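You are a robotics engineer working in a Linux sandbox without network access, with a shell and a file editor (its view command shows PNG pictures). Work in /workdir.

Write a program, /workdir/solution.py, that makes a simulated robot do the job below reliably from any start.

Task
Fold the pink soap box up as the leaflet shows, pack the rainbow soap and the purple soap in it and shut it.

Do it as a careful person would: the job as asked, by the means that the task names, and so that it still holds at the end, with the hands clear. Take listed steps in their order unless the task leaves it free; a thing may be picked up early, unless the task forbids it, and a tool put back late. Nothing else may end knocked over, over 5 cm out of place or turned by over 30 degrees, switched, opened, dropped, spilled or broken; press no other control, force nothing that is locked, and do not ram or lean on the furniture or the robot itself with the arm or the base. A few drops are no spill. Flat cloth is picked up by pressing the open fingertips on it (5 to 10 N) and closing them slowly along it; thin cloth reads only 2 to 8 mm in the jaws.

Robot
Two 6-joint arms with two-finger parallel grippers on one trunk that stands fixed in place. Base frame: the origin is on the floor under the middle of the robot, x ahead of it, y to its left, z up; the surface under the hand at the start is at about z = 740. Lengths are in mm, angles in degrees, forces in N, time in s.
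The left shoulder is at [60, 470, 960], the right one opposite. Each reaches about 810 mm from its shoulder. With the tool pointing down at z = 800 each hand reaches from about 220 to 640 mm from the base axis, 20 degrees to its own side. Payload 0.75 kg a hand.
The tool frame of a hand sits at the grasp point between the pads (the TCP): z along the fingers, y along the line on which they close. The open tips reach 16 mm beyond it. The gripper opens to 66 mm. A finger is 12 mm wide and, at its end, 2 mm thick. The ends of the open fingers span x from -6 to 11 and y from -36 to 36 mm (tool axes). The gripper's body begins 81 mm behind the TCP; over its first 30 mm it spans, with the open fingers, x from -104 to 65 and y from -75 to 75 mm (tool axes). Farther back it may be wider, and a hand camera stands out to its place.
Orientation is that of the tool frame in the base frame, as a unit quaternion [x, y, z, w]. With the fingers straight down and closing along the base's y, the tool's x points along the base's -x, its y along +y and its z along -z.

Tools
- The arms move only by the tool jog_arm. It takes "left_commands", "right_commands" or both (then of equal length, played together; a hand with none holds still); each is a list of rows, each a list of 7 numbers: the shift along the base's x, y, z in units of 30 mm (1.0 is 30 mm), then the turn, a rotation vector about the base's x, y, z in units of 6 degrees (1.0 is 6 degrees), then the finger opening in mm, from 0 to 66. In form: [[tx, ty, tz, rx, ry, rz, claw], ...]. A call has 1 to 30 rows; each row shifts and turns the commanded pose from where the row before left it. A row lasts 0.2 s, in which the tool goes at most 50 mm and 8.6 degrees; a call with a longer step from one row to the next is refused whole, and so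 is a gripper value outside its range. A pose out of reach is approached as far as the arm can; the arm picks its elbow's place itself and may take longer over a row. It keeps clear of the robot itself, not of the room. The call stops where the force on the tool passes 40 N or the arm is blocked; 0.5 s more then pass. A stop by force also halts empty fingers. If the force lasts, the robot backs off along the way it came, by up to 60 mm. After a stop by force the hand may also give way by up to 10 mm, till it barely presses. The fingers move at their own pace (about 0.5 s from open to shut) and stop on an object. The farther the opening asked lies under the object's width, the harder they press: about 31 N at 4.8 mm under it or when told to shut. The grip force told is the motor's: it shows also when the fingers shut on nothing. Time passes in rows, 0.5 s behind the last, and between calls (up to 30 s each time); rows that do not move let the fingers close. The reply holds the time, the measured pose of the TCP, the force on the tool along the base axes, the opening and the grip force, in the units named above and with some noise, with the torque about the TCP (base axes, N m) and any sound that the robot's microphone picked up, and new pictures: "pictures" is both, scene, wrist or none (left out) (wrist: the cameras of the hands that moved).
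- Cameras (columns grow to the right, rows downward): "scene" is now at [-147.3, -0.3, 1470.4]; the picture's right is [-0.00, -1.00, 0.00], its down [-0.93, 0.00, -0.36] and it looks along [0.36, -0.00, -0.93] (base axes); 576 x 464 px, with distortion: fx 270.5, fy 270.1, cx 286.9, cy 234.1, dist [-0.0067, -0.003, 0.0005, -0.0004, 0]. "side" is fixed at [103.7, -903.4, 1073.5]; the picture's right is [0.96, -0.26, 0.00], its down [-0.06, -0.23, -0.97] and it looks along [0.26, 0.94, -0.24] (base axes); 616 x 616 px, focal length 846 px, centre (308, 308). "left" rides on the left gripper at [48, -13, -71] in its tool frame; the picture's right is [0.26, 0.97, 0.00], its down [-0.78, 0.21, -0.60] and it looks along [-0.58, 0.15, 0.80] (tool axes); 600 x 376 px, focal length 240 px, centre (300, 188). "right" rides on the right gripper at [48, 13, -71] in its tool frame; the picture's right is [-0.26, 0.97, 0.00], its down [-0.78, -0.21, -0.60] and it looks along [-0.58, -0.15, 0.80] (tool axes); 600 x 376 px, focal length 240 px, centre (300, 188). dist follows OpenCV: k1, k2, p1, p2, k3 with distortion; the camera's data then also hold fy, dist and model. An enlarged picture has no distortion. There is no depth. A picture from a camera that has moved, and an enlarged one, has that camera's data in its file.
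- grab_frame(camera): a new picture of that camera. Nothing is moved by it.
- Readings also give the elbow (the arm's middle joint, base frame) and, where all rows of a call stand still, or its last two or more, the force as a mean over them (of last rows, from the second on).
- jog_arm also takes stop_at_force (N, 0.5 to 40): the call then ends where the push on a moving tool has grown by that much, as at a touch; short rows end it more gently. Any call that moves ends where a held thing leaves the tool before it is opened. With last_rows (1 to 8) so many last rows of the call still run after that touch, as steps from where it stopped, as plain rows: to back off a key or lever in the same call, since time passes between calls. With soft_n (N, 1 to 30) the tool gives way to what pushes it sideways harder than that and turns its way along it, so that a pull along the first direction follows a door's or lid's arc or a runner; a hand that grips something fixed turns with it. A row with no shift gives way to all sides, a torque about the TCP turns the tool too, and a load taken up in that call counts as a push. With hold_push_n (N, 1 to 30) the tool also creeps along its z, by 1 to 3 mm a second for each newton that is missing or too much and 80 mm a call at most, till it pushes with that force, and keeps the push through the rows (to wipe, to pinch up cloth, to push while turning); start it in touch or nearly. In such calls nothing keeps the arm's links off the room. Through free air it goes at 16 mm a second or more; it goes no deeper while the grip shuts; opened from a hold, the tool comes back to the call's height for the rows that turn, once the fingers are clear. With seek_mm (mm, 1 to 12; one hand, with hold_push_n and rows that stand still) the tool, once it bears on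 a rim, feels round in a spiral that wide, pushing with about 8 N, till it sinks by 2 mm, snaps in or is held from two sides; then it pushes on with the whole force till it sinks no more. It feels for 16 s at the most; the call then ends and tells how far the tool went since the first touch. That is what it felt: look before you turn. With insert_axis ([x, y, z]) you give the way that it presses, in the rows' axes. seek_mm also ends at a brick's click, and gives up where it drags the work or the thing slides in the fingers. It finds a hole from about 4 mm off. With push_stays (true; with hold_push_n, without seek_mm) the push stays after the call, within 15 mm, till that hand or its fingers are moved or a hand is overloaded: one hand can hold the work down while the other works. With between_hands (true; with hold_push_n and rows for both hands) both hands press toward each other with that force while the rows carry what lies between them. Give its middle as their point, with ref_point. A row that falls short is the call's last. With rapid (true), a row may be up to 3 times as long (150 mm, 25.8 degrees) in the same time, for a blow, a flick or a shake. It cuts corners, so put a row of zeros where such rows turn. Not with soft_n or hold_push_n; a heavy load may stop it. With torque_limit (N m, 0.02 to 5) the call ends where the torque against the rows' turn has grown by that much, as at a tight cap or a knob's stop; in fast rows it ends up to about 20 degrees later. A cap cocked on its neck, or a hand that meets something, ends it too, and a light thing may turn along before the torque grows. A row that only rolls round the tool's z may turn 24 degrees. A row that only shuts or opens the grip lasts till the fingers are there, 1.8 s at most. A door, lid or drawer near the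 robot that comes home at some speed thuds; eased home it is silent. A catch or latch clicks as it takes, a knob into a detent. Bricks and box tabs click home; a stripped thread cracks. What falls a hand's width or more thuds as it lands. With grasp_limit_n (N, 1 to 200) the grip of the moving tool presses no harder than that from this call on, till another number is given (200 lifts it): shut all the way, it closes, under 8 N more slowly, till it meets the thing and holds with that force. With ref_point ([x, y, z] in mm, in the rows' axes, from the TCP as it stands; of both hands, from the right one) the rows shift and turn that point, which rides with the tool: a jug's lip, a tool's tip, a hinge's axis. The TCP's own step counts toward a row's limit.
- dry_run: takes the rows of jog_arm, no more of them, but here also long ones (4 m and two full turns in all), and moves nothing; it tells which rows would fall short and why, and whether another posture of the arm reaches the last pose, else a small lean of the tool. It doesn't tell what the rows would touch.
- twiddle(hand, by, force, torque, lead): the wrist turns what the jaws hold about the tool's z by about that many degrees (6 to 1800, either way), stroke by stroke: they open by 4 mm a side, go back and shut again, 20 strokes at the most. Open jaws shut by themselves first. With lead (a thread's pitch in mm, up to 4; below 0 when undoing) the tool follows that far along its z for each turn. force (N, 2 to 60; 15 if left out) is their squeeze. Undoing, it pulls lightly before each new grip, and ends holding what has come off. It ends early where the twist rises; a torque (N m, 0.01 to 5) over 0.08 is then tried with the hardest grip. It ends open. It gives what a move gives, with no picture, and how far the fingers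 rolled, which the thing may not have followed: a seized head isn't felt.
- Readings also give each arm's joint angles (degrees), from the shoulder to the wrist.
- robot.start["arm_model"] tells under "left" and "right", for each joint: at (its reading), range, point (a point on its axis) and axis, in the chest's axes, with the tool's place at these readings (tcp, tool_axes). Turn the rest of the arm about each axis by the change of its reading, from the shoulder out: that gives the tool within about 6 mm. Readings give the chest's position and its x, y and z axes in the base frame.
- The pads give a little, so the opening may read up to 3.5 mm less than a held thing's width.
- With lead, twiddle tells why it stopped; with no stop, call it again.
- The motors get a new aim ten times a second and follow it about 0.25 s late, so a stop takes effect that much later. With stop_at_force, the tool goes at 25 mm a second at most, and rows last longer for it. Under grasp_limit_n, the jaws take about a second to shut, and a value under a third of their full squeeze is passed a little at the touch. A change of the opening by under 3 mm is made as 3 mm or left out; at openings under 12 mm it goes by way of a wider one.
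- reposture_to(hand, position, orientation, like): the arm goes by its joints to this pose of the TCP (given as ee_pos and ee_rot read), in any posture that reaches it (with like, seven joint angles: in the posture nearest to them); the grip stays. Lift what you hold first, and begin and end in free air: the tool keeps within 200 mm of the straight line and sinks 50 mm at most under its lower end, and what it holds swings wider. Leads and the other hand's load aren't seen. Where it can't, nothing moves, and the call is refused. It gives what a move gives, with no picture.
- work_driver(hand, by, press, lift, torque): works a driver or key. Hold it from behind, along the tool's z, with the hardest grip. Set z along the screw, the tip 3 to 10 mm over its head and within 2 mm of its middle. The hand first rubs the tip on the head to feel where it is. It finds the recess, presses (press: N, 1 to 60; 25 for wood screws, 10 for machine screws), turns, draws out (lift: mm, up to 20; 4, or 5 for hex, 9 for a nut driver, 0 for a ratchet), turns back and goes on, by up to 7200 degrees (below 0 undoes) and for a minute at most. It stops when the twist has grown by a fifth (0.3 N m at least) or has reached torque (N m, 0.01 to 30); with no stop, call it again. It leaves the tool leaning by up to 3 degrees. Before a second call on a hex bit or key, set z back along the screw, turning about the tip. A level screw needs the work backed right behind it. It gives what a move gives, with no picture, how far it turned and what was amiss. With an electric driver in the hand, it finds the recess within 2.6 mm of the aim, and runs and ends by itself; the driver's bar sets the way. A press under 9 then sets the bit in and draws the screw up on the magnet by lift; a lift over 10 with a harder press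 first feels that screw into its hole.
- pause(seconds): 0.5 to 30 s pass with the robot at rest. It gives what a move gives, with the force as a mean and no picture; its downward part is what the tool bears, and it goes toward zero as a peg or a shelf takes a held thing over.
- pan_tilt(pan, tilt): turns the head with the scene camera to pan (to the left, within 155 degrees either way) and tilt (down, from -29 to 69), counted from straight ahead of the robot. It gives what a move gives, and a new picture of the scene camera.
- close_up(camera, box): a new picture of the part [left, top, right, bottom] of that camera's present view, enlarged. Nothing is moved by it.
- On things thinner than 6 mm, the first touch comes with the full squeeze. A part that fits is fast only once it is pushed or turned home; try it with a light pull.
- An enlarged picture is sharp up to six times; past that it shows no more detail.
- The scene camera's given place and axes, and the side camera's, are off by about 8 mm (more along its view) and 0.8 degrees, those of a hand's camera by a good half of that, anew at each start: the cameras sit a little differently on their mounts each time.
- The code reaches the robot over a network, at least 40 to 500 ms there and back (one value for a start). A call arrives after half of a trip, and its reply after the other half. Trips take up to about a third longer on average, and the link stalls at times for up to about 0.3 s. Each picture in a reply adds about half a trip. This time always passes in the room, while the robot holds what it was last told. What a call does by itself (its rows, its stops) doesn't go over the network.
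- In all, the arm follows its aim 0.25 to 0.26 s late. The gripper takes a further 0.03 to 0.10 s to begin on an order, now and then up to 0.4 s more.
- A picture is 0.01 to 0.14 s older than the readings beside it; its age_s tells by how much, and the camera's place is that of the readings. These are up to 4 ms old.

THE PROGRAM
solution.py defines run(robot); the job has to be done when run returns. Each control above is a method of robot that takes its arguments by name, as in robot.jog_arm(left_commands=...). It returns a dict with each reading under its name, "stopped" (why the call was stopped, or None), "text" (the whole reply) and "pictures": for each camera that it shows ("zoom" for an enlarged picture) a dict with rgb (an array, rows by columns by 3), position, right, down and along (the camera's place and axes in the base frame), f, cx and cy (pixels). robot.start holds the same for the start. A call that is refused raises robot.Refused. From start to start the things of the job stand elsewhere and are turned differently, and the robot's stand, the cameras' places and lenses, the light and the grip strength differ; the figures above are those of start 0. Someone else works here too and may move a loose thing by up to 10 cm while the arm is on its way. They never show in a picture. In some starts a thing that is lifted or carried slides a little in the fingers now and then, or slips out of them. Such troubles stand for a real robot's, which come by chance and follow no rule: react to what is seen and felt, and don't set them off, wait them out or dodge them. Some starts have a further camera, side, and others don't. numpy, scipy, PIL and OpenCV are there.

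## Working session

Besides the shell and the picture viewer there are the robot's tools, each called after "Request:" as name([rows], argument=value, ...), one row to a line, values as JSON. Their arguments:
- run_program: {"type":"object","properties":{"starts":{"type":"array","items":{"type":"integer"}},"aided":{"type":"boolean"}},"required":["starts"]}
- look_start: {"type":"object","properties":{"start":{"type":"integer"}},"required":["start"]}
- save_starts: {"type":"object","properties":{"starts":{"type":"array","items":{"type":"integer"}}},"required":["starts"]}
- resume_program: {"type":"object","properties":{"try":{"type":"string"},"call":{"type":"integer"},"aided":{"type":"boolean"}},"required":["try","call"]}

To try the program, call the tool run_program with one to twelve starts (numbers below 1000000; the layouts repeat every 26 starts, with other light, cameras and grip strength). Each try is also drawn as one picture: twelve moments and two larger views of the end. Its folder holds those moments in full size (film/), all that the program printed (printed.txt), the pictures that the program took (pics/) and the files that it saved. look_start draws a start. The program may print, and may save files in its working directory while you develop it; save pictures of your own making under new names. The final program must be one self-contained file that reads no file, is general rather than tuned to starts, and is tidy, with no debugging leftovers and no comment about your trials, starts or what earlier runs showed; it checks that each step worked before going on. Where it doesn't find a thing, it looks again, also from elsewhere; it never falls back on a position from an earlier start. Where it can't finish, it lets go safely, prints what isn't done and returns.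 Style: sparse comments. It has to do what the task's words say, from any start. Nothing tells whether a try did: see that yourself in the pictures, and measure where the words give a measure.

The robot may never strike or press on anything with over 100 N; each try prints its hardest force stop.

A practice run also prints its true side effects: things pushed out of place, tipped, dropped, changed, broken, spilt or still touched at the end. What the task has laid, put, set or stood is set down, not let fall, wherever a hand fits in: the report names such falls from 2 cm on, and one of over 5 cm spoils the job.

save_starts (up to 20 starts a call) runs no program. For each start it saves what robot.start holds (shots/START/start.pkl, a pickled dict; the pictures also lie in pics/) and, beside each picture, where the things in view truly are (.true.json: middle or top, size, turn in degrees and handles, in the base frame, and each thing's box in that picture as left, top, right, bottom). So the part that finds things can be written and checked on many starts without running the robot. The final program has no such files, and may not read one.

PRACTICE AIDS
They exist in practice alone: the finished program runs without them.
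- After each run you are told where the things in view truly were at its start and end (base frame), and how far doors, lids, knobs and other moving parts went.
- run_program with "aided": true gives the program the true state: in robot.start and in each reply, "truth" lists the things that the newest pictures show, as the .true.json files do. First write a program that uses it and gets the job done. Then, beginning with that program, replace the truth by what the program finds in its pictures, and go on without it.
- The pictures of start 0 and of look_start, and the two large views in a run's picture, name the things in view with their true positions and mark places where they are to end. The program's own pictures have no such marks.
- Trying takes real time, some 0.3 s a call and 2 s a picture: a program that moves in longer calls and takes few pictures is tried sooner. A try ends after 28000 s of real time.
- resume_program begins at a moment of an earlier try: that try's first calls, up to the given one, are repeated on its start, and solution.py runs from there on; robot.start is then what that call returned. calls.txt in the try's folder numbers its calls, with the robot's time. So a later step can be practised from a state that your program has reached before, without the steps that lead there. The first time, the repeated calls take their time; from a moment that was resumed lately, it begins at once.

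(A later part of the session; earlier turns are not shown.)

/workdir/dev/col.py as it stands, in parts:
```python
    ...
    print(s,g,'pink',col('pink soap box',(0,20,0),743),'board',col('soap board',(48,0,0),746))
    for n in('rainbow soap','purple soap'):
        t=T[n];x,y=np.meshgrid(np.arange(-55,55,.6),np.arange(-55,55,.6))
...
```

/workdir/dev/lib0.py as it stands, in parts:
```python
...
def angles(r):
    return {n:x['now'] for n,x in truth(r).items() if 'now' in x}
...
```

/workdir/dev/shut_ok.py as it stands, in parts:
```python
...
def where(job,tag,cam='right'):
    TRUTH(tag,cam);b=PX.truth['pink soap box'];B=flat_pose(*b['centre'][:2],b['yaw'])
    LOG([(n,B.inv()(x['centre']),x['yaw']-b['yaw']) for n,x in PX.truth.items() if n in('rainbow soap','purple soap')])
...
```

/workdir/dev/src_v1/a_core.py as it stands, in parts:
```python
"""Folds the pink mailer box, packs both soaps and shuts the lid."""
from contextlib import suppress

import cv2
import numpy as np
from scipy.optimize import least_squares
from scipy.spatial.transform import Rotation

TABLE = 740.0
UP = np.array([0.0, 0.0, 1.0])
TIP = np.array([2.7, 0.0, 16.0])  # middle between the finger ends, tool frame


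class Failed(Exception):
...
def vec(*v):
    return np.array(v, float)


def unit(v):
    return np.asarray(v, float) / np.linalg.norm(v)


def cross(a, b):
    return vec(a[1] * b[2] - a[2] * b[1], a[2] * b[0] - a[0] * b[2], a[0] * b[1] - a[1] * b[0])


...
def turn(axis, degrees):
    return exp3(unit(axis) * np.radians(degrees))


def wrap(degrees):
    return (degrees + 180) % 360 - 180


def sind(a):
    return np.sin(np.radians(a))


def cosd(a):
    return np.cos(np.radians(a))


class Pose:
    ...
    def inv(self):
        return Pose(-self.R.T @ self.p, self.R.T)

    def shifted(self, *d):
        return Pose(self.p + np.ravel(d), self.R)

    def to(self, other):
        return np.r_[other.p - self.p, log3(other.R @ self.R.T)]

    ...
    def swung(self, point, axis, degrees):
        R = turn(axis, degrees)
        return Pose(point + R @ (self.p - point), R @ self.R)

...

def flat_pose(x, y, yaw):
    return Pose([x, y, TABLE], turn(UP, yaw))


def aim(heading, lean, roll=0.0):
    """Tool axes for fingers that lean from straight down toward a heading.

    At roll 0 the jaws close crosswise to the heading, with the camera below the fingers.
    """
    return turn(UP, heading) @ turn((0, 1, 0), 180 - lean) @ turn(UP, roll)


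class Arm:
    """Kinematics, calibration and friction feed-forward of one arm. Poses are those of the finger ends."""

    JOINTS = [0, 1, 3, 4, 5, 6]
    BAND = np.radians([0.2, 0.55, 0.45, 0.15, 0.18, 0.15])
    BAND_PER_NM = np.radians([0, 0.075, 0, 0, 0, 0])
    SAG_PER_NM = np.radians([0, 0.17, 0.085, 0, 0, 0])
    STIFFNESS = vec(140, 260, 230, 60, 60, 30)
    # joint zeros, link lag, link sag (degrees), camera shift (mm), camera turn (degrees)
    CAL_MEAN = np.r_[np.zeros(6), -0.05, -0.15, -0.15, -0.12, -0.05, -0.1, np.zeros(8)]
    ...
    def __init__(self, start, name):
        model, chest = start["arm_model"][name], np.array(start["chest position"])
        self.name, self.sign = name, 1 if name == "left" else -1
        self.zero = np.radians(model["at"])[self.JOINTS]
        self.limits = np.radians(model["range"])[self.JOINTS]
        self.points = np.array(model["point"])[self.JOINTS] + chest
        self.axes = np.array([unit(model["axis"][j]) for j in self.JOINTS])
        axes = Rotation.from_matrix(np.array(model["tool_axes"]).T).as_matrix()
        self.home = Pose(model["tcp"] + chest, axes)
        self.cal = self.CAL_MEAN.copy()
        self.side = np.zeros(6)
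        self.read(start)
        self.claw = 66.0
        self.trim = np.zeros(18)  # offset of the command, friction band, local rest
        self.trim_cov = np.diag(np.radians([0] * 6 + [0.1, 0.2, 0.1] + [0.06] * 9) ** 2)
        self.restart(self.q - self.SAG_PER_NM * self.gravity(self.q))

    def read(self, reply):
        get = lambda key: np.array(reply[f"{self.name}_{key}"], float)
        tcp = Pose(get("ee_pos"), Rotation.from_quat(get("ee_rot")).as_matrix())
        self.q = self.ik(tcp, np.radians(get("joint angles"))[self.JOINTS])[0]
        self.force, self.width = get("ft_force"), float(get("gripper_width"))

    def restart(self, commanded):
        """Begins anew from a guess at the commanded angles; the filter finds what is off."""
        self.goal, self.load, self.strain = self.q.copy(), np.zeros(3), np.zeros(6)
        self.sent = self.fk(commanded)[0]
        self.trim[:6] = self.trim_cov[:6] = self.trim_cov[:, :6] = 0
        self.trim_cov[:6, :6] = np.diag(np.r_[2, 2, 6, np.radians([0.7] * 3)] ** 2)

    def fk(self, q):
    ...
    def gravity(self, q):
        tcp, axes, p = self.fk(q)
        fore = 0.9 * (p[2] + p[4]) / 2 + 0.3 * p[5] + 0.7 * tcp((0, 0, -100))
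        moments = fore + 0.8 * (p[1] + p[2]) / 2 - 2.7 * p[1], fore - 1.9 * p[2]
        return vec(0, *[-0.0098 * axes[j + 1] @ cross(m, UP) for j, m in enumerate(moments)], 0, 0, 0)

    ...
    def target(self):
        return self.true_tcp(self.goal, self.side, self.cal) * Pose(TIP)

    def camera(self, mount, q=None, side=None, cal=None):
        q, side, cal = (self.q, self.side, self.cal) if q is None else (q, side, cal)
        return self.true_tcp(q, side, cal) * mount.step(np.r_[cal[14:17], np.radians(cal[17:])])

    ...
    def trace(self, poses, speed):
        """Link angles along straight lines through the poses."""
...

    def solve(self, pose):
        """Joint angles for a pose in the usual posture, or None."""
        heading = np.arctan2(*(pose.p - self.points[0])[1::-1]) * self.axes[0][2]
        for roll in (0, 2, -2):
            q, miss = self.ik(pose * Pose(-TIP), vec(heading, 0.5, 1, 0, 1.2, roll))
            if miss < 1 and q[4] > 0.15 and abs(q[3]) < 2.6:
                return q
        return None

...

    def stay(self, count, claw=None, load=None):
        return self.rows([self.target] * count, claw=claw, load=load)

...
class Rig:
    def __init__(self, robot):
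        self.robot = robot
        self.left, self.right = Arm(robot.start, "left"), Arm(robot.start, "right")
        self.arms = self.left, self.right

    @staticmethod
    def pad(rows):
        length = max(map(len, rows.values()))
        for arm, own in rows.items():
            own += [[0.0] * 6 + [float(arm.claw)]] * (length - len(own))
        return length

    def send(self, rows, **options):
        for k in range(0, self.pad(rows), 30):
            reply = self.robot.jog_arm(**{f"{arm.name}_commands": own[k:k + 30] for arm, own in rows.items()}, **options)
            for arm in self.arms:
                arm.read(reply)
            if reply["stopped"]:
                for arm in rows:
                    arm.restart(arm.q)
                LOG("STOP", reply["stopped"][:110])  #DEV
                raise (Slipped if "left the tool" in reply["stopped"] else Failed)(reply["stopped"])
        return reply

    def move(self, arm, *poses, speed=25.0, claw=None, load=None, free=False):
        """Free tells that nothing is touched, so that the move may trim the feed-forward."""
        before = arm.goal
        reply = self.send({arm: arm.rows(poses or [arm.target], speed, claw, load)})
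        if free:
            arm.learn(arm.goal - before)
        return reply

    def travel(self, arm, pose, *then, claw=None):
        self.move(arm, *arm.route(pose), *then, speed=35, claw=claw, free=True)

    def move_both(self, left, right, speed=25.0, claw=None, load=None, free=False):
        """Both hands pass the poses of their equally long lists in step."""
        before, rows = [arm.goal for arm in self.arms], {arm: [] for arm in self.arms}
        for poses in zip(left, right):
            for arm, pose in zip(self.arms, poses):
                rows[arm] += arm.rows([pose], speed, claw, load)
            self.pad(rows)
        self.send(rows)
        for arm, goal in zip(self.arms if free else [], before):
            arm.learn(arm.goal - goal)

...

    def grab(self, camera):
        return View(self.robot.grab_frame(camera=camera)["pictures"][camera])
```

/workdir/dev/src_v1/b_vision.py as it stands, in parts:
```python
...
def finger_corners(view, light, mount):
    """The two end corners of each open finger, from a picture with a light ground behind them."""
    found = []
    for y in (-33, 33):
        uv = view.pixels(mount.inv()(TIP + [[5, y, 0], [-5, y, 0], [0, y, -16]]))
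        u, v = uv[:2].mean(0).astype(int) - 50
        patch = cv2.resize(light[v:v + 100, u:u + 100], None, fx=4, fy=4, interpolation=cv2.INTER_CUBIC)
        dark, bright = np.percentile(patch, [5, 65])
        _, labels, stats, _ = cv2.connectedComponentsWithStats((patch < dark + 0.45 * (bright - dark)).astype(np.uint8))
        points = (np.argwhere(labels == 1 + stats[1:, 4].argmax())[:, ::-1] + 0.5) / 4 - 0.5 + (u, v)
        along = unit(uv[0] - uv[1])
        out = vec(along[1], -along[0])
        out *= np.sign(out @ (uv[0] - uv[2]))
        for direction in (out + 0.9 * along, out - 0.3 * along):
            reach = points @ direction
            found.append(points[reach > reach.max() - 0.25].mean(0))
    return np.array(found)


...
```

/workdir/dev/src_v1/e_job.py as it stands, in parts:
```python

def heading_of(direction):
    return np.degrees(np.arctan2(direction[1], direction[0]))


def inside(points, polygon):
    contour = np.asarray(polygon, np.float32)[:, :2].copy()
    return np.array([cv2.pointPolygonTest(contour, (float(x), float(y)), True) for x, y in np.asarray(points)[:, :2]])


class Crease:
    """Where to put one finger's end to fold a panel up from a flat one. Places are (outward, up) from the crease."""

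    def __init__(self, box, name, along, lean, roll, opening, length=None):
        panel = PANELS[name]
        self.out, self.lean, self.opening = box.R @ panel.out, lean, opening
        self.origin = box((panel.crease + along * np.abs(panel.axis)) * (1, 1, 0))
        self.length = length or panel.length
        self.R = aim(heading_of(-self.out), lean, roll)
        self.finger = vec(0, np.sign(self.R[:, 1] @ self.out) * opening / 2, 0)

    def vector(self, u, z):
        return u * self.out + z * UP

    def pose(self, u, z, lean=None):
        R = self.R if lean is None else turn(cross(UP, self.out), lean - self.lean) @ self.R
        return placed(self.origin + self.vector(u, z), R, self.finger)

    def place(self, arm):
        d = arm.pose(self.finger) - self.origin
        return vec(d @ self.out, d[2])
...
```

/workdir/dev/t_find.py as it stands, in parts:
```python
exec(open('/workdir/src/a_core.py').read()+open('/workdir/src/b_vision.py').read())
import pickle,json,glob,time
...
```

View /workdir/dev/m.png

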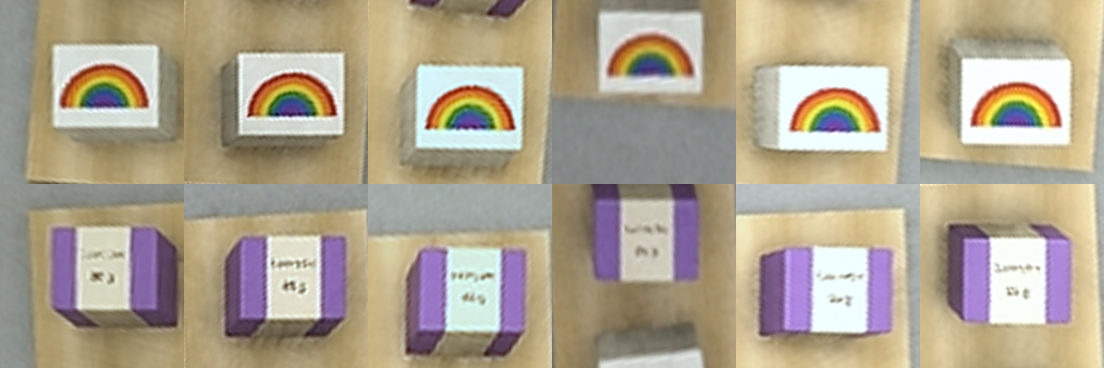

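```bash
cd /workdir; rm src/b_vision.py src/c_calib.py src/e_job.py
python3 - <<'E'
s=open('/workdir/src/a_core.py').read()
s=s.replace('''from contextlib import suppress

import cv2
import numpy as np
from scipy.optimize import least_squares
from scipy.spatial.transform import Rotation
''','''from contextlib import suppress
from functools import lru_cache
from itertools import product

import cv2
import numpy as np
from scipy import ndimage, sparse
from scipy.optimize import least_squares
from scipy.sparse.csgraph import dijkstra
from scipy.spatial import cKDTree
from scipy.spatial.transform import Rotation
''')
s=s.replace('''def flat_pose(x, y, yaw):''','''ORIGIN = Pose((0, 0, 0))


def flat_pose(x, y, yaw):''')
s=s.replace('''class Arm:
''','''def heading_of(direction):
    return np.degrees(np.arctan2(direction[1], direction[0]))


def placed(point, R, on_hand):
    return Pose(point - R @ np.array(on_hand, float), R)


@lru_cache
def hand_points(opening, spacing=12):
    """Points that fill the hand. Its parts are given by cross sections: x from, to, y from, to, way behind the ends."""
    parts = [[(-22, 22, -77, 77, 85), (-42, 28, -77, 77, 115)], [(30, 62, -26, 26, 84), (30, 62, -26, 26, 112)],
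             [(-113, -105, -25, 25, 103), (-126, -40, -25, 25, 127), (-76, -40, -25, 25, 152)],
             [(-48, 30, -28, 28, 115), (-48, 30, -28, 28, 235)]]
    finger = vec((-5, 5, 0, 2, 0), (-30, 28, 4.5, 27, 57), (-24, 24, 4.5, 27, 85)) + vec(0, 0, 1, 1, 0) * opening / 2
    parts += [finger, finger * (1, 1, -1, -1, 1)]
    between = lambda a, b, length: np.linspace(a, b, int(abs(length) / spacing) + 2)
    return np.unique([(x, y, -depth) for part in parts for a, b in zip(part, part[1:])
                      for x0, x1, y0, y1, depth in between(a, b, b[4] - a[4])
                      for x in between(x0, x1, x1 - x0) for y in between(y0, y1, y1 - y0)], axis=0)


def yawed(degrees):
    c, s = cosd(degrees), sind(degrees)
    return np.stack([c, -s, 0 * c, s, c, 0 * c, 0 * c, 0 * c, 0 * c + 1], -1).reshape(*np.shape(degrees), 3, 3)


class Arm:
''')
a=s.index('    def solve(self, pose):');b=s.index('    def stay(self')
s=s[:a]+'''    def postures(self, p, R):
        """Joint angles (degrees) for many poses at once, and the weight's moment on the shoulder."""
        tcp, _, joints = self.stretched
        upper, fore = joints[2] - joints[1], np.linalg.norm(joints[4] - joints[2])
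        hand = tcp(TIP) - joints[4]
        wrist = p - R @ hand - joints[1]
        azimuth, out = heading_of(wrist.T), np.hypot(wrist[:, 0], wrist[:, 1])
        span, length = np.linalg.norm(wrist, axis=1), np.linalg.norm(upper)
        corner = lambda a, b: np.degrees(np.arccos(np.clip((a * a + span * span - b * b) / (2 * a * span), -1, 1)))
        slope = np.degrees(np.arctan2(out, wrist[:, 2]))
        rise, dip = slope - corner(length, fore), slope + corner(fore, length)
        shoulder = rise - heading_of(upper[[2, 0]])
        M = yawed(-azimuth) @ R
        s, c = sind(dip)[:, None], cosd(dip)[:, None]
        x, y, z = c * M[:, 0] - s * M[:, 2], M[:, 1], s * M[:, 0] + c * M[:, 2]
        q = np.c_[-azimuth, shoulder, dip - shoulder, -heading_of([x[:, 2], y[:, 2]]),
                  np.degrees(np.arccos(np.clip(z[:, 2], -1, 1))), -heading_of([-z[:, 0], z[:, 1]])]
        return q, 0.0098 * (0.85 * length * sind(rise) + 1.45 * out + 102 * M[:, 0, 2])

    def route(self, pose, detour):
        """Poses on the way that the joints would take, raised so that it doesn't sag, and shifted by a detour."""
        end, start = np.radians(self.postures(pose.p[None], pose.R[None])[0][0]), self.target
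        way = [start.shifted(detour)]
        for k in np.linspace(0, 1, int(np.abs(end - self.goal).max() / 0.4) + 2)[1:-1]:
            at = self.fk(self.goal + k * (end - self.goal))[0] * Pose(TIP)
            at.p[2] = max(at.p[2], start.p[2] + k * (pose.p[2] - start.p[2]))
            way.append(at.shifted(detour))
        way.append(pose.shifted(detour))
        return way + [pose] if np.any(detour) else way[1:]

'''+s[b:]
s=s.replace('''        self.cal = self.CAL_MEAN.copy()
''','''        self.stretched = self.fk(np.zeros(6))
        self.rest = Pose((380, 470 * self.sign, 950), aim(0, 10))
        self.cal = self.CAL_MEAN.copy()
''')
s=s.replace('''        self.arms = self.left, self.right

    @staticmethod''','''        self.arms = self.left, self.right
        self.room = None
        self.grey = {}

    def other(self, arm):
        return self.right if arm is self.left else self.left

    @staticmethod''')
s=s.replace('''            if reply["stopped"]:
                for arm in rows:
                    arm.restart(arm.q)
                LOG("STOP", reply["stopped"][:110])  #DEV
                raise (Slipped if "left the tool" in reply["stopped"] else Failed)(reply["stopped"])
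''','''            trouble = reply["stopped"] or ("a pose was out of reach" if "out of reach" in reply["text"] else None)
            if trouble:
                for arm in rows:
                    arm.restart(arm.q)
                LOG("STOP", trouble[:110])  #DEV
                raise (Slipped if "left the tool" in trouble else Failed)(trouble)
''')
a=s.index('    def travel(self');b=s.index('    def move_both')
s=s[:a]+'''    def travel(self, arm, pose, *then, claw=None, speed=35):
        """Goes through free air, by a detour where the short way comes too near the other hand or the room."""
        other = self.other(arm)
        tree, hand = cKDTree(other.pose(hand_points(round(other.width)))), hand_points(round(max(arm.width, claw or 0)), 30)
        options = []
        for x, y, z in ((0, 0, 0), (0, 0, 50), (0, 70, 30), (-50, 70, 80), (0, 150, 60), (-100, 120, 140)):
            with suppress(Failed):
                route = arm.route(pose, vec(x, y * arm.sign, z))
                points = np.array([arm.fk(q)[0](hand + TIP) for q in arm.trace(route, 35)])
                gaps = tree.query(points, distance_upper_bound=40)[0].min(1)
                if self.room:
                    gaps = np.minimum(gaps, self.room.clearance(points).min(1))
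                options.append((gaps.min(), route))
                if gaps.min() >= min(30, gaps[0] - 2, gaps[-1] - 2):
                    break
        gap, route = max(options, key=lambda option: option[0], default=(0, None))
        if len(options) > 1: LOG("detour", arm.name, [o[0] for o in options])  #DEV
        if route is None:
            raise Failed(f"the {arm.name} hand finds no way to {pose.p.round()}")
        self.move(arm, *route, *then, speed=speed, claw=claw, free=True)

    def park(self, arm):
        if np.linalg.norm(arm.target.p - arm.rest.p) > 30:
            self.travel(arm, arm.rest, speed=45)

'''+s[b:]
a=s.index('    def grab(self, camera)')
s=s[:a]+'''    def grab(self, arm):
        return View(self.robot.grab_frame(camera=arm.name)["pictures"][arm.name], self.grey.get(arm.name))

    def look(self, arm):
        """A picture from the hand's camera, placed by the calibrated arm."""
        view = self.grab(arm)
        view.pose = arm.camera(arm.mount(view))
        return view

    def overview(self):
        for arm in self.arms:
            self.park(arm)
        wide = View(self.robot.pan_tilt(pan=0, tilt=53)["pictures"]["scene"])
        uv = wide.project([(x, y, TABLE) for x in (215, 720) for y in (-430, 480)])
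        picture = self.robot.close_up(camera="scene", box=np.r_[uv.min(0), uv.max(0)].tolist())["pictures"]["zoom"]
        table = [(x, y, TABLE) for x in range(260, 560, 10) for y in range(-300, 560, 10)]
        return View(picture, View(picture).grey_at(table))
'''
s=s.replace('''    def camera(self, mount,''','''    def mount(self, view):
        return self.fk(self.q)[0].inv() * view.pose

    def camera(self, mount,''')
open('/workdir/src/a_core.py','w').write(s)
E
cat > src/b_card.py <<'E'


# The blank in its own frame: x along the box, y toward the lid, origin under the middle of the floor.
CARD = 2.9
SOAP = vec(64, 50, 24)


def mirrored(*half):
    return list(half) + [(-x, y) for x, y in half[::-1]]


class Panel:
    def __init__(self, parent, crease, outward, corners):
        self.parent, self.crease, self.out = parent, vec(*crease, CARD / 2), vec(*outward, 0)
        self.axis = cross(self.out, UP)
        corners = np.c_[corners, np.zeros(len(corners))]
        self.length = ((corners - self.crease) @ self.out).max()
        rim, edges = [], []
        for a, b in zip(corners, np.roll(corners, -1, 0)):
            length, along = np.linalg.norm(b - a), unit(b - a)
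            normal = cross(along, UP) * np.sign(cross(along, UP) @ (a - corners.mean(0)))
            rim += list(np.linspace(a, b, int(length / 8) + 2)[:-1])
            edges += [(a + t * along, along, normal) for t in np.arange(2, length - 2, 3) if length > 8]
        self.rim, self.edges = np.array(rim), np.array(edges)


def cut_blank():
    panels = {
        "floor": Panel(None, (0, 0), (0, 1), mirrored((86.5, 51.5), (86.5, -51.5))),
        "front wall": Panel("floor", (0, -51.5), (0, -1), mirrored((87, -51.5), (87, -88))),
        "wall top": Panel("front wall", (0, -88), (0, -1), mirrored((84, -88), (84, -94.5))),
        "inner wall": Panel("wall top", (0, -94.5), (0, -1), mirrored(
            (83.5, -94.5), (81.1, -127.8), (65.1, -127.8), (63.3, -130.4), (31.9, -130.4), (30.2, -127.8))),
        "back wall": Panel("floor", (0, 51.5), (0, 1), mirrored((86.5, 87.6), (86.5, 51.5))),
        "lid": Panel("back wall", (0, 87.6), (0, 1), mirrored((82.5, 180.5), (82.5, 87.6))),
        "lid flap": Panel("lid", (0, 180.5), (0, 1), mirrored((65.8, 208.1), (77.3, 180.5)))}
    for hand, s in (("left", -1), ("right", 1)):
        panels[f"{hand} side"] = Panel("floor", (86.5 * s, 0), (s, 0), vec(s, 1) * [
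            (86.5, 48.2), (122.7, 48.2), (122.7, -48.2), (86.5, -48.2)])
        panels[f"{hand} lid wing"] = Panel("lid", (82.3 * s, 140), (s, 0), vec(s, 1) * [
            (82.3, 173.5), (110.4, 163.1), (110.4, 124.6), (103.2, 110.4), (95.3, 100), (82.3, 93.6)])
        for end, t in (("front", -1), ("back", 1)):
            panels[f"{hand} {end} ear"] = Panel(f"{hand} side", (105 * s, 48.2 * t), (0, t), vec(s, t) * [
                (90.1, 48.2), (90.1, 92.6), (111, 92.6), (120.9, 73), (120.9, 48.2)])
    return panels


PANELS = cut_blank()


def hangs_on(name, crease):
    return name is not None and (name == crease or hangs_on(PANELS[name].parent, crease))


def panel_frames(pose, angles):
    """For each panel, the pose that takes its place in the flat blank to where it is now."""
    frames = {"floor": pose}
    for name, panel in PANELS.items():
        if panel.parent:
            frames[name] = frames[panel.parent] * ORIGIN.swung(panel.crease, panel.axis, angles.get(name, 0))
    return frames


def card_points(angles):
    return np.concatenate([frame(PANELS[name].rim) for name, frame in panel_frames(ORIGIN, angles).items()])


class Crease:
    """Where to put one finger's end to fold a panel up from a flat one. Places are (outward, up) from the crease."""

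    def __init__(self, box, name, roll, opening, along=0, lean=12, length=None):
        panel = PANELS[name]
        self.out, self.lean, self.opening = box.R @ panel.out, lean, opening
        self.origin = box((panel.crease + along * np.abs(panel.axis)) * (1, 1, 0))
        self.length = length or panel.length
        self.R = aim(heading_of(-self.out), lean, roll)
        self.finger = vec(0, np.sign(self.R[:, 1] @ self.out) * opening / 2, 0)

    def vector(self, u, z):
        return u * self.out + z * UP

    def leaning(self, lean):
        return turn(cross(UP, self.out), lean - self.lean) @ self.R

    def pose(self, u, z, lean=None):
        return placed(self.origin + self.vector(u, z), self.R if lean is None else self.leaning(lean), self.finger)

    def straddle(self, outer, inner):
        """The hand's pose and opening that put its two finger ends at two places."""
        du, dz = np.subtract(outer, inner)
        middle = self.origin + self.vector(*np.add(outer, inner) / 2)
        return Pose(middle, self.leaning(heading_of((du, -dz)))), float(np.hypot(du, dz))

    def place(self, arm):
        d = arm.pose(self.finger) - self.origin
        return vec(d @ self.out, d[2])

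    def touching(self, angle, z):
        """How far out the finger's end is, at height z, when the finger bears on the panel's outside."""
        half, s, c = CARD / 2, sind(angle), cosd(angle)
        below_edge = half + self.length * s - half * c - z
        on_edge = self.length * c + half * s - below_edge * np.tan(np.radians(self.lean + 4.5))
        return max(on_edge, ((z - half) * c + half) / s)
E
cat > src/c_vision.py <<'E'


def sample(image, uv):
    uv = uv.astype(np.float32)
    return cv2.remap(image.astype(np.float32), uv[..., 0], uv[..., 1], cv2.INTER_LINEAR, borderValue=(np.nan,) * 4)


def chroma(rgb):
    r, g, b = np.moveaxis(np.log(rgb + 8), -1, 0)
    return r + b - 2 * g, r - b


class View:
    """A picture, white-balanced by the table's grey."""

    def __init__(self, picture, grey=None):
        self.rgb, self.f = picture["rgb"], picture["f"]
        self.centre = vec(picture["cx"], picture["cy"]) - 0.5
        axes = np.stack([picture["right"], picture["down"], picture["along"]], 1)
        self.pose = Pose(picture["position"], Rotation.from_matrix(axes).as_matrix())
        smooth = cv2.GaussianBlur(self.rgb * np.float32(1 if grey is None else 150 / grey), (0, 0), 0.7)
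        self.light = smooth.mean(2)
        self.red = smooth[..., 0] + smooth[..., 2] - 2 * smooth[..., 1]
        self.magenta, self.warm = chroma(cv2.blur(smooth, (3, 3)))
        self.pink = (self.magenta > 0.15) & (self.warm > 0.03) & (self.light > 35)
        self.card = np.where(self.pink, 1.0, np.where(self.light < 70, 0.0, -1.0))

    def pixels(self, local):
        return self.centre + self.f * local[..., :2] / np.maximum(local[..., 2:], 1)

    def project(self, points):
        return self.pixels(self.pose.inv()(points))

    def from_above(self, image, plane, x, y):
        """The picture as it falls on a grid in a plane."""
        return sample(image, self.project(plane(np.stack([*np.meshgrid(x, y, indexing="ij"), 0 * np.outer(x, y)], -1))))

    def grey_at(self, points):
        uv = self.project(points)[None]
        usable = sample(self.card, uv)[0] < -0.5
        return np.median(sample(self.rgb, uv)[0][usable], 0) if usable.any() else None


def finger_corners(view, light, mount):
    """The two end corners of each open finger, from a picture with a light ground behind them."""
    found = []
    for y in (-33, 33):
        uv = view.pixels(mount.inv()(TIP + [[5, y, 0], [-5, y, 0], [0, y, -16]]))
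        u, v = uv[:2].mean(0).astype(int) - 50
        patch = cv2.resize(light[v:v + 100, u:u + 100], None, fx=4, fy=4, interpolation=cv2.INTER_CUBIC)
        dark, bright = np.percentile(patch, [5, 65])
        _, labels, stats, _ = cv2.connectedComponentsWithStats((patch < dark + 0.45 * (bright - dark)).astype(np.uint8))
        points = (np.argwhere(labels == 1 + stats[1:, 4].argmax())[:, ::-1] + 0.5) / 4 - 0.5 + (u, v)
        along = unit(uv[0] - uv[1])
        out = vec(along[1], -along[0])
        out *= np.sign(out @ (uv[0] - uv[2]))
        for direction in (out + 0.9 * along, out - 0.3 * along):
            reach = points @ direction
            found.append(points[reach > reach.max() - 0.25].mean(0))
    return np.array(found)


def faces(view, frames):
    """The same frames, each raised to the face that the camera sees."""
    return {name: frame * Pose((0, 0, CARD * (frame.inv()(view.pose.p)[2] > CARD / 2))) for name, frame in frames.items()}


def fill(shape, polygons):
    mask = np.zeros(shape, np.uint8)
    for polygon in polygons:
        if len(polygon) > 2:
            cv2.fillPoly(mask, [np.round(polygon * 16).astype(np.int32)], 1, shift=4)
    return mask


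def silhouette(view, box, angles):
    to_camera = view.pose.inv()
    rims = [(to_camera * face)(PANELS[name].rim) for name, face in faces(view, panel_frames(box, angles)).items()]
    return fill(view.light.shape, [view.pixels(rim[rim[:, 2] > 15]) for rim in rims]) > 0


def likeliest_angle(view, box, angles, name, candidates):
    """The crease's angle that best explains where the picture is pink. Ties go to the angle expected."""
    expected = angles.get(name, 0)
    return max(candidates, key=lambda a: view.card[silhouette(view, box, {**angles, name: a})].sum() - 4 * abs(a - expected))


def find_box(view, angles, near, cell=3.0):
    """Rough pose of the box in an overview, by its outline; dark parts may hide it."""
    x, y, half = np.arange(0, 800, cell), np.arange(-600, 600, cell), int(250 / cell)
    top = np.pad(np.nan_to_num(view.from_above(view.card, flat_pose(0, 0, 0), x, y)), half)
    best = (0.0, None)
    for yaw in range(-180, 180, 3):
        polygons = []
        for name, face in faces(view, panel_frames(flat_pose(*near, yaw), angles)).items():
            rays = face(PANELS[name].rim) - view.pose.p
            on_table = view.pose.p + rays * (TABLE - view.pose.p[2]) / rays[:, 2:]
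            polygons.append((on_table[:, :2] - near)[:, ::-1] / cell + half)
        shape = fill((2 * half + 1,) * 2, polygons).astype(np.float32)
        match = cv2.matchTemplate(top, 2 * shape - cv2.dilate(shape, np.ones((9, 9))), cv2.TM_CCORR) / shape.sum()
        i, j = np.unravel_index(match.argmax(), match.shape)
        if match[i, j] > best[0]:
            best = (match[i, j], flat_pose(x[i], y[j], yaw))
    LOG("find_box", best[0], best[1] and (*best[1].p[:2], best[1].yaw))  #DEV
    if best[0] < 0.3:
        raise Failed("the box isn't seen")
    return best[1]


def match_edges(view, box, angles, reach):
    """Searches across the model's outline for where the card ends.

    Gives for each point found its panel, its place in the flat blank, its pixel and the outline's normal there.
    """
    frames, to_camera, parts = panel_frames(box, angles), view.pose.inv(), []
    for index, (name, face) in enumerate(faces(view, frames).items()):
        point, along, outward = PANELS[name].edges.swapaxes(0, 1)
        seen = [(to_camera * face)(p) for p in (point, point + 0.1 * along, point + 0.1 * outward)]
        parts.append(np.c_[np.full(len(point), index), frames[name].inv()(face(point)), seen[0][:, 2],
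                           np.hstack([view.pixels(p) for p in seen])])
    panel, flat, depth, uv, ahead, beyond = np.split(np.concatenate(parts), [1, 4, 5, 7, 9], 1)
    normal = (ahead - uv)[:, ::-1] * (-1, 1) / (np.linalg.norm(ahead - uv, axis=1, keepdims=True) + 1e-9)
    normal *= np.sign(((beyond - uv) * normal).sum(1, keepdims=True))
    covered = sample(silhouette(view, box, angles), uv[:, None] + normal[:, None] * vec(3, 6)[:, None]).max(1)
    steps = np.arange(-reach - 6, reach + 6.1, 0.5)
    line = uv[:, None] + normal[:, None] * steps[:, None]
    red, light, pink = (sample(image, line) for image in (view.red, view.light, view.pink))
    drop = red[:, 10:-14] - red[:, 14:-10] + 0.3 * np.maximum(light[:, 10:-14] - light[:, 14:-10], 0)
    clean = (pink[:, 6:-18] > 0.5) & (pink[:, 24:] < 0.5) & (light[:, 24:] > 0.45 * light[:, 6:-18])
    drop = np.where(clean & np.isfinite(drop), drop, 0)
    i, j = np.arange(len(uv)), drop.argmax(1).clip(1, drop.shape[1] - 2)
    before, peak, after = drop[i, j - 1], drop[i, j], drop[i, j + 1]
    shift = steps[12:-12][j] + 0.5 * np.clip((after - before) / (2 * (2 * peak - before - after) + 1e-6), -0.5, 0.5)
    valid = (peak > 8) & (depth[:, 0] > 20) & (covered < 0.5)
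    return panel[valid, 0].astype(int), flat[valid], (uv + normal * shift[:, None])[valid], normal[valid]


def fit_box(view, guess, angles, spread, loose=(), reaches=(30, 20, 12, 8, 5, 3, 3)):
    """Refines the pose and the bent creases. Gives both, the number of edge points that agree, and their information."""
    creases = [name for name in PANELS if angles.get(name) or name in loose]
    moved_by = np.array([[hangs_on(name, crease) for crease in creases] for name in PANELS])
    spread = np.r_[spread[:3], np.radians(np.r_[spread[3:], [12 if name in loose else 2 for name in creases]])]
    box, bends, to_camera = guess, np.zeros(len(creases)), view.pose.inv()
    bent = lambda: {name: angles.get(name, 0) + bend for name, bend in zip(creases, np.degrees(bends))}
    for reach in reaches:
        panel, flat, seen, normal = match_edges(view, box, bent(), reach)
        if len(panel) < 15:
            return guess, angles, 0, None
        for _ in range(3):
            frames = panel_frames(box, bent())
            R, p = np.array([f.R for f in frames.values()]), np.array([f.p for f in frames.values()])
            world = np.einsum("nij,nj->ni", R[panel], flat) + p[panel]
            local = to_camera(world)
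            error = ((view.pixels(local) - seen) * normal).sum(1)
            slope = view.f / local[:, 2:] * np.c_[normal, -(normal * local[:, :2]).sum(1) / local[:, 2]] @ view.pose.R.T
            swings = [np.cross(world - frames[name](PANELS[name].crease), slope) @ frames[name].R @ PANELS[name].axis
                      * moved_by[panel, k] for k, name in enumerate(creases)]
            J = np.column_stack([slope, np.cross(world - box.p, slope), *swings])
            weight = 1 / (1 + (error / max(0.6, reach / 5)) ** 2) / max(1, reach / 4) ** 2
            information = J.T @ (J * weight[:, None])
            step = -np.linalg.solve(information + np.diag(spread ** -2),
                                    J.T @ (weight * error) + np.r_[guess.to(box), bends] / spread ** 2)
            box, bends = box.step(step[:6]), bends + step[6:]
    return box, bent(), int((np.abs(error) < 1).sum()), information


def soap_print(name, cell):
    """The colours of a soap's top."""
    x, y = np.meshgrid(*[np.arange(-int(size / cell), int(size / cell) + 1) * cell for size in SOAP[:2] / 2], indexing="ij")
    if name == "purple soap":
        rgb = np.where(np.abs(x)[..., None] < 15.5, (205, 200, 175), (135, 85, 175))
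    else:
        colours = vec((105, 55, 150), (45, 80, 170), (60, 135, 70), (220, 190, 50), (220, 120, 40), (190, 50, 45), (210,) * 3)
        ring = np.digitize(np.hypot(x, y + 13.5), (8, 11.7, 15.4, 19.1, 22.8, 26.5))
        rgb = colours[np.where(y > -13.5, ring, 6)]
    return np.dstack(chroma(cv2.GaussianBlur(rgb.astype(np.float32), (0, 0), 1.2 / cell)))


def find_soap(view, name, near, span):
    """Pose of the middle of a soap's top, searched in the plane of a pose; None if it isn't there."""
    colours = np.dstack([view.magenta, view.warm]) * (view.light > 45)[..., None]
    for cell, span, turns in ((2.5, span, range(0, 360, 10)), (0.8, 6, range(-8, 9))):
        template, results = soap_print(name, cell), []
        places = np.arange(-span, span + cell, cell)
        x, y = (places[0] + (np.arange(len(places) + size - 1) - size // 2) * cell for size in template.shape[:2])
        for angle in turns:
            plane = near * Pose((0, 0, 0), turn(UP, angle))
            misfit = cv2.matchTemplate(np.nan_to_num(view.from_above(colours, plane, x, y)), template, cv2.TM_SQDIFF)
            i, j = np.unravel_index(misfit.argmin(), misfit.shape)
            results.append((misfit[i, j] / (template ** 2).sum(), plane * Pose((places[i], places[j], 0))))
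        misfit, near = min(results, key=lambda result: result[0])
    LOG("soap", name, round(100 * misfit), near.p, near.yaw)  #DEV
    return near if misfit < 0.5 else None


class Room:
    """Distances to the robot's platform, to low things like the board and to tall ones like the leaflet."""

    CELL, PLATFORM, TABLE_EDGE = 4.0, (172, 830), 235

    def __init__(self, view, box, angles, soaps):
        x, y = np.arange(0, 800, self.CELL), np.arange(-700, 700, self.CELL)
        top = lambda image: np.nan_to_num(view.from_above(image, flat_pose(0, 0, 0), x, y))
        grown = lambda mask, by: ndimage.distance_transform_edt(~mask) * self.CELL < by
        shade = cv2.GaussianBlur(np.log(view.light + 8), (0, 0), 1)
        edges = top(np.hypot(*np.gradient(shade))) > 0.03
        low = ndimage.binary_opening((top(view.warm) > 0.2) & (top(view.magenta) < -0.06), np.ones((5, 5)))
        for soap in soaps:
            low |= np.hypot(x[:, None] - soap.p[0], y - soap.p[1]) < 41
        tall = edges & (x[:, None] > 330) & ~grown(low, 40) & ~grown(top(silhouette(view, box, angles)) > 0.5, 20)
        patches, _ = ndimage.label(grown(tall, 20))
        tall &= np.bincount(patches[tall], minlength=patches.max() + 1)[patches] > 40
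        tall = ~grown(~grown(tall, 60), 60) | tall | (x[:, None] > 760)
        self.low, self.tall = (ndimage.distance_transform_edt(~mask) * self.CELL for mask in (low, tall))

    def clearance(self, points):
        x, y, z = np.moveaxis(points, -1, 0)
        height, column = z - TABLE, np.clip((y + 702) / self.CELL, 0, self.low.shape[1] - 1).astype(int)
        at = lambda table, x: table[np.clip(x / self.CELL + 0.5, 0, len(table) - 1).astype(int), column]
        platform = np.where(height > 12, np.maximum(x - self.PLATFORM[0], z - self.PLATFORM[1]), np.inf)
        leaning_back = at(self.tall, x - 0.4 * height)
        return np.minimum(np.minimum(np.maximum(at(self.low, x), height - 30), leaning_back), platform)
E
cat > dev/lib.py <<'E'
import glob,pickle,json,time,sys
exec(''.join(open(f).read() for f in sorted(glob.glob('/workdir/src/*.py'))))
np.set_printoptions(precision=1,suppress=True,linewidth=200)
def fmt(a):
    if isinstance(a,(float,np.floating)):return f'{a:.2f}' if abs(a)<1 else f'{a:.1f}'
    if isinstance(a,(list,tuple)):return '['+' '.join(map(fmt,a))+']'
    if isinstance(a,dict):return '{'+' '.join(f'{k}:{fmt(v)}' for k,v in a.items())+'}'
    return str(a)
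QUIET=False
def LOG(*a):
    if not QUIET:print(' '.join(map(fmt,a)))
def TRUTH(*a):pass
def load(f):
    d=json.load(open(f[:-4]+'.json'));d['rgb']=cv2.imread(f)[...,::-1].copy();return d
def truth(s):
    T={}
    for f in glob.glob(f'/workdir/shots/{s}/pics/*.true.json'):
        d=json.load(open(f))
        for x in (d['things'] if isinstance(d,dict) else d): T[x['name']]=x
    return T
class FakeRobot:
    def __init__(s,n=9):s.start=pickle.load(open(f'/workdir/shots/{n}/start.pkl','rb'))
def balanced(pic):
    return View(pic,View(pic).grey_at([(x, y, TABLE) for x in range(260, 560, 10) for y in range(-300, 560, 10)]))
E
cat > dev/t1.py <<'E'
exec(open('/workdir/dev/lib.py').read())
rig=Rig(FakeRobot());L=rig.left
q=np.radians([30,20,60,25,70,-100]);P=L.fk(q)[0]*Pose(TIP);print(L.postures(P.p[None],P.R[None]),L.gravity(q))
ims=[]
for s in(0,1,5,6,8,13):
    t=time.time();v=balanced(load(f'runs/060_start{s}/pics/005_zoom.png'));T=truth(s)
    b=find_box(v,{},(350,100));t1=time.time();b,_,n,_=fit_box(v,b,{},vec(10,10,1,.2,.2,5),reaches=(8,5,3));print(s,b.p-T['pink soap box']['centre'],b.yaw-T['pink soap box']['yaw'],n,t1-t)
    v.pose.p[:2]+=T['pink soap box']['centre'][:2]-b.p[:2];b=flat_pose(*T['pink soap box']['centre'][:2],b.yaw)
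    S=[find_soap(v,n,Pose((400,-100,TABLE+27)),400) for n in('rainbow soap','purple soap')];print([(a.p-T[n]['centre'],wrap(a.yaw-T[n]['yaw']).round()) for a,n in zip(S,('rainbow soap','purple soap'))],time.time()-t1)
    r=Room(v,b,{},S);im=np.nan_to_num(v.from_above(v.rgb,flat_pose(0,0,0),np.arange(0,800,4.),np.arange(-700,700,4.))).astype(np.uint8)
    im[r.low==0,1]=255;im[r.tall==0,2]=255;ims.append(im[::-1,::-1,::-1])
cv2.imwrite('dev/m.png',np.vstack([np.hstack(ims[:3]),np.hstack(ims[3:])]))
E
python3 dev/t1.py
```

```text
(array([[  30. ,   20. ,   60. ,   25.1,   70. , -100. ]]), array([8.3])) [0.  8.3 4.7 0.  0.  0. ]
find_box 0.71 [255.0 33.0 -102.0]
0 [-5.  -6.2 -2.9] -0.50669202022668 217 0.5097293853759766
soap rainbow soap 14 [ 352.4 -259.4  767. ] -170.0
soap purple soap 20 [ 362.1 -352.1  767. ] 4.0
[(array([ 0.4, -0.4,  9. ]), np.float64(-1.0)), (array([-0.9,  1.9,  9. ]), np.float64(-180.0))] 1.6987240314483643
find_box 1.0 [345.0 174.0 150.0]
1 [  7.6 -10.5  -2.4] -0.08450696621477505 244 0.4479336738586426
soap rainbow soap 11 [ 293.1 -187.3  767. ] -58.0
soap purple soap 19 [ 375.7 -142.1  767. ] 115.0
[(array([-1.9,  0.7,  9. ]), np.float64(0.0)), (array([-4.3, -0.1,  9. ]), np.float64(-180.0))] 1.5023157596588135
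find_box 1.2 [375.0 105.0 30.0]
5 [-1.8 -9.   0.5] -0.5998183041231613 286 0.44678688049316406
soap rainbow soap 15 [ 366.2 -203.2  767. ] -70.0
soap purple soap 22 [ 455.2 -176.1  767. ] 102.0
[(array([-2.8, -1.2,  9. ]), np.float64(-1.0)), (array([-5.8, -1.1,  9. ]), np.float64(178.0))] 1.520003080368042
find_box 1.1 [309.0 246.0 9.0]
6 [-16.6   3.   -4.3] -0.5328729870012534 220 0.45450687408447266
soap rainbow soap 25 [492.4 -40.5 767. ] 82.0
soap purple soap 20 [394.6 -21.7 767. ] 76.0
[(array([-2.6,  3.5,  9. ]), np.float64(-1.0)), (array([-6.4,  4.3,  9. ]), np.float64(0.0))] 1.76214599609375
find_box 1.1 [357.0 90.0 -117.0]
8 [ 0.7 -5.9  3.9] -0.4744804894395003 284 0.5233783721923828
soap rainbow soap 14 [ 343.  -287.9  767. ] -30.0
soap purple soap 26 [ 395.7 -205.7  767. ] 143.0
[(array([ 0. , -6.9,  9. ]), np.float64(-1.0)), (array([ 0.7, -5.7,  9. ]), np.float64(179.0))] 1.5253703594207764
find_box 1.1 [342.0 231.0 -123.0]
13 [6.6 2.6 3.2] -0.5280927111525813 232 0.4477684497833252
soap rainbow soap 14 [ 368.7 -194.3  767. ] 35.0
soap purple soap 23 [ 314.8 -108.3  767. ] 29.0
[(array([ 1.7, -7.3,  9. ]), np.float64(-1.0)), (array([-2.2, -2.3,  9. ]), np.float64(0.0))] 1.5481674671173096
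```

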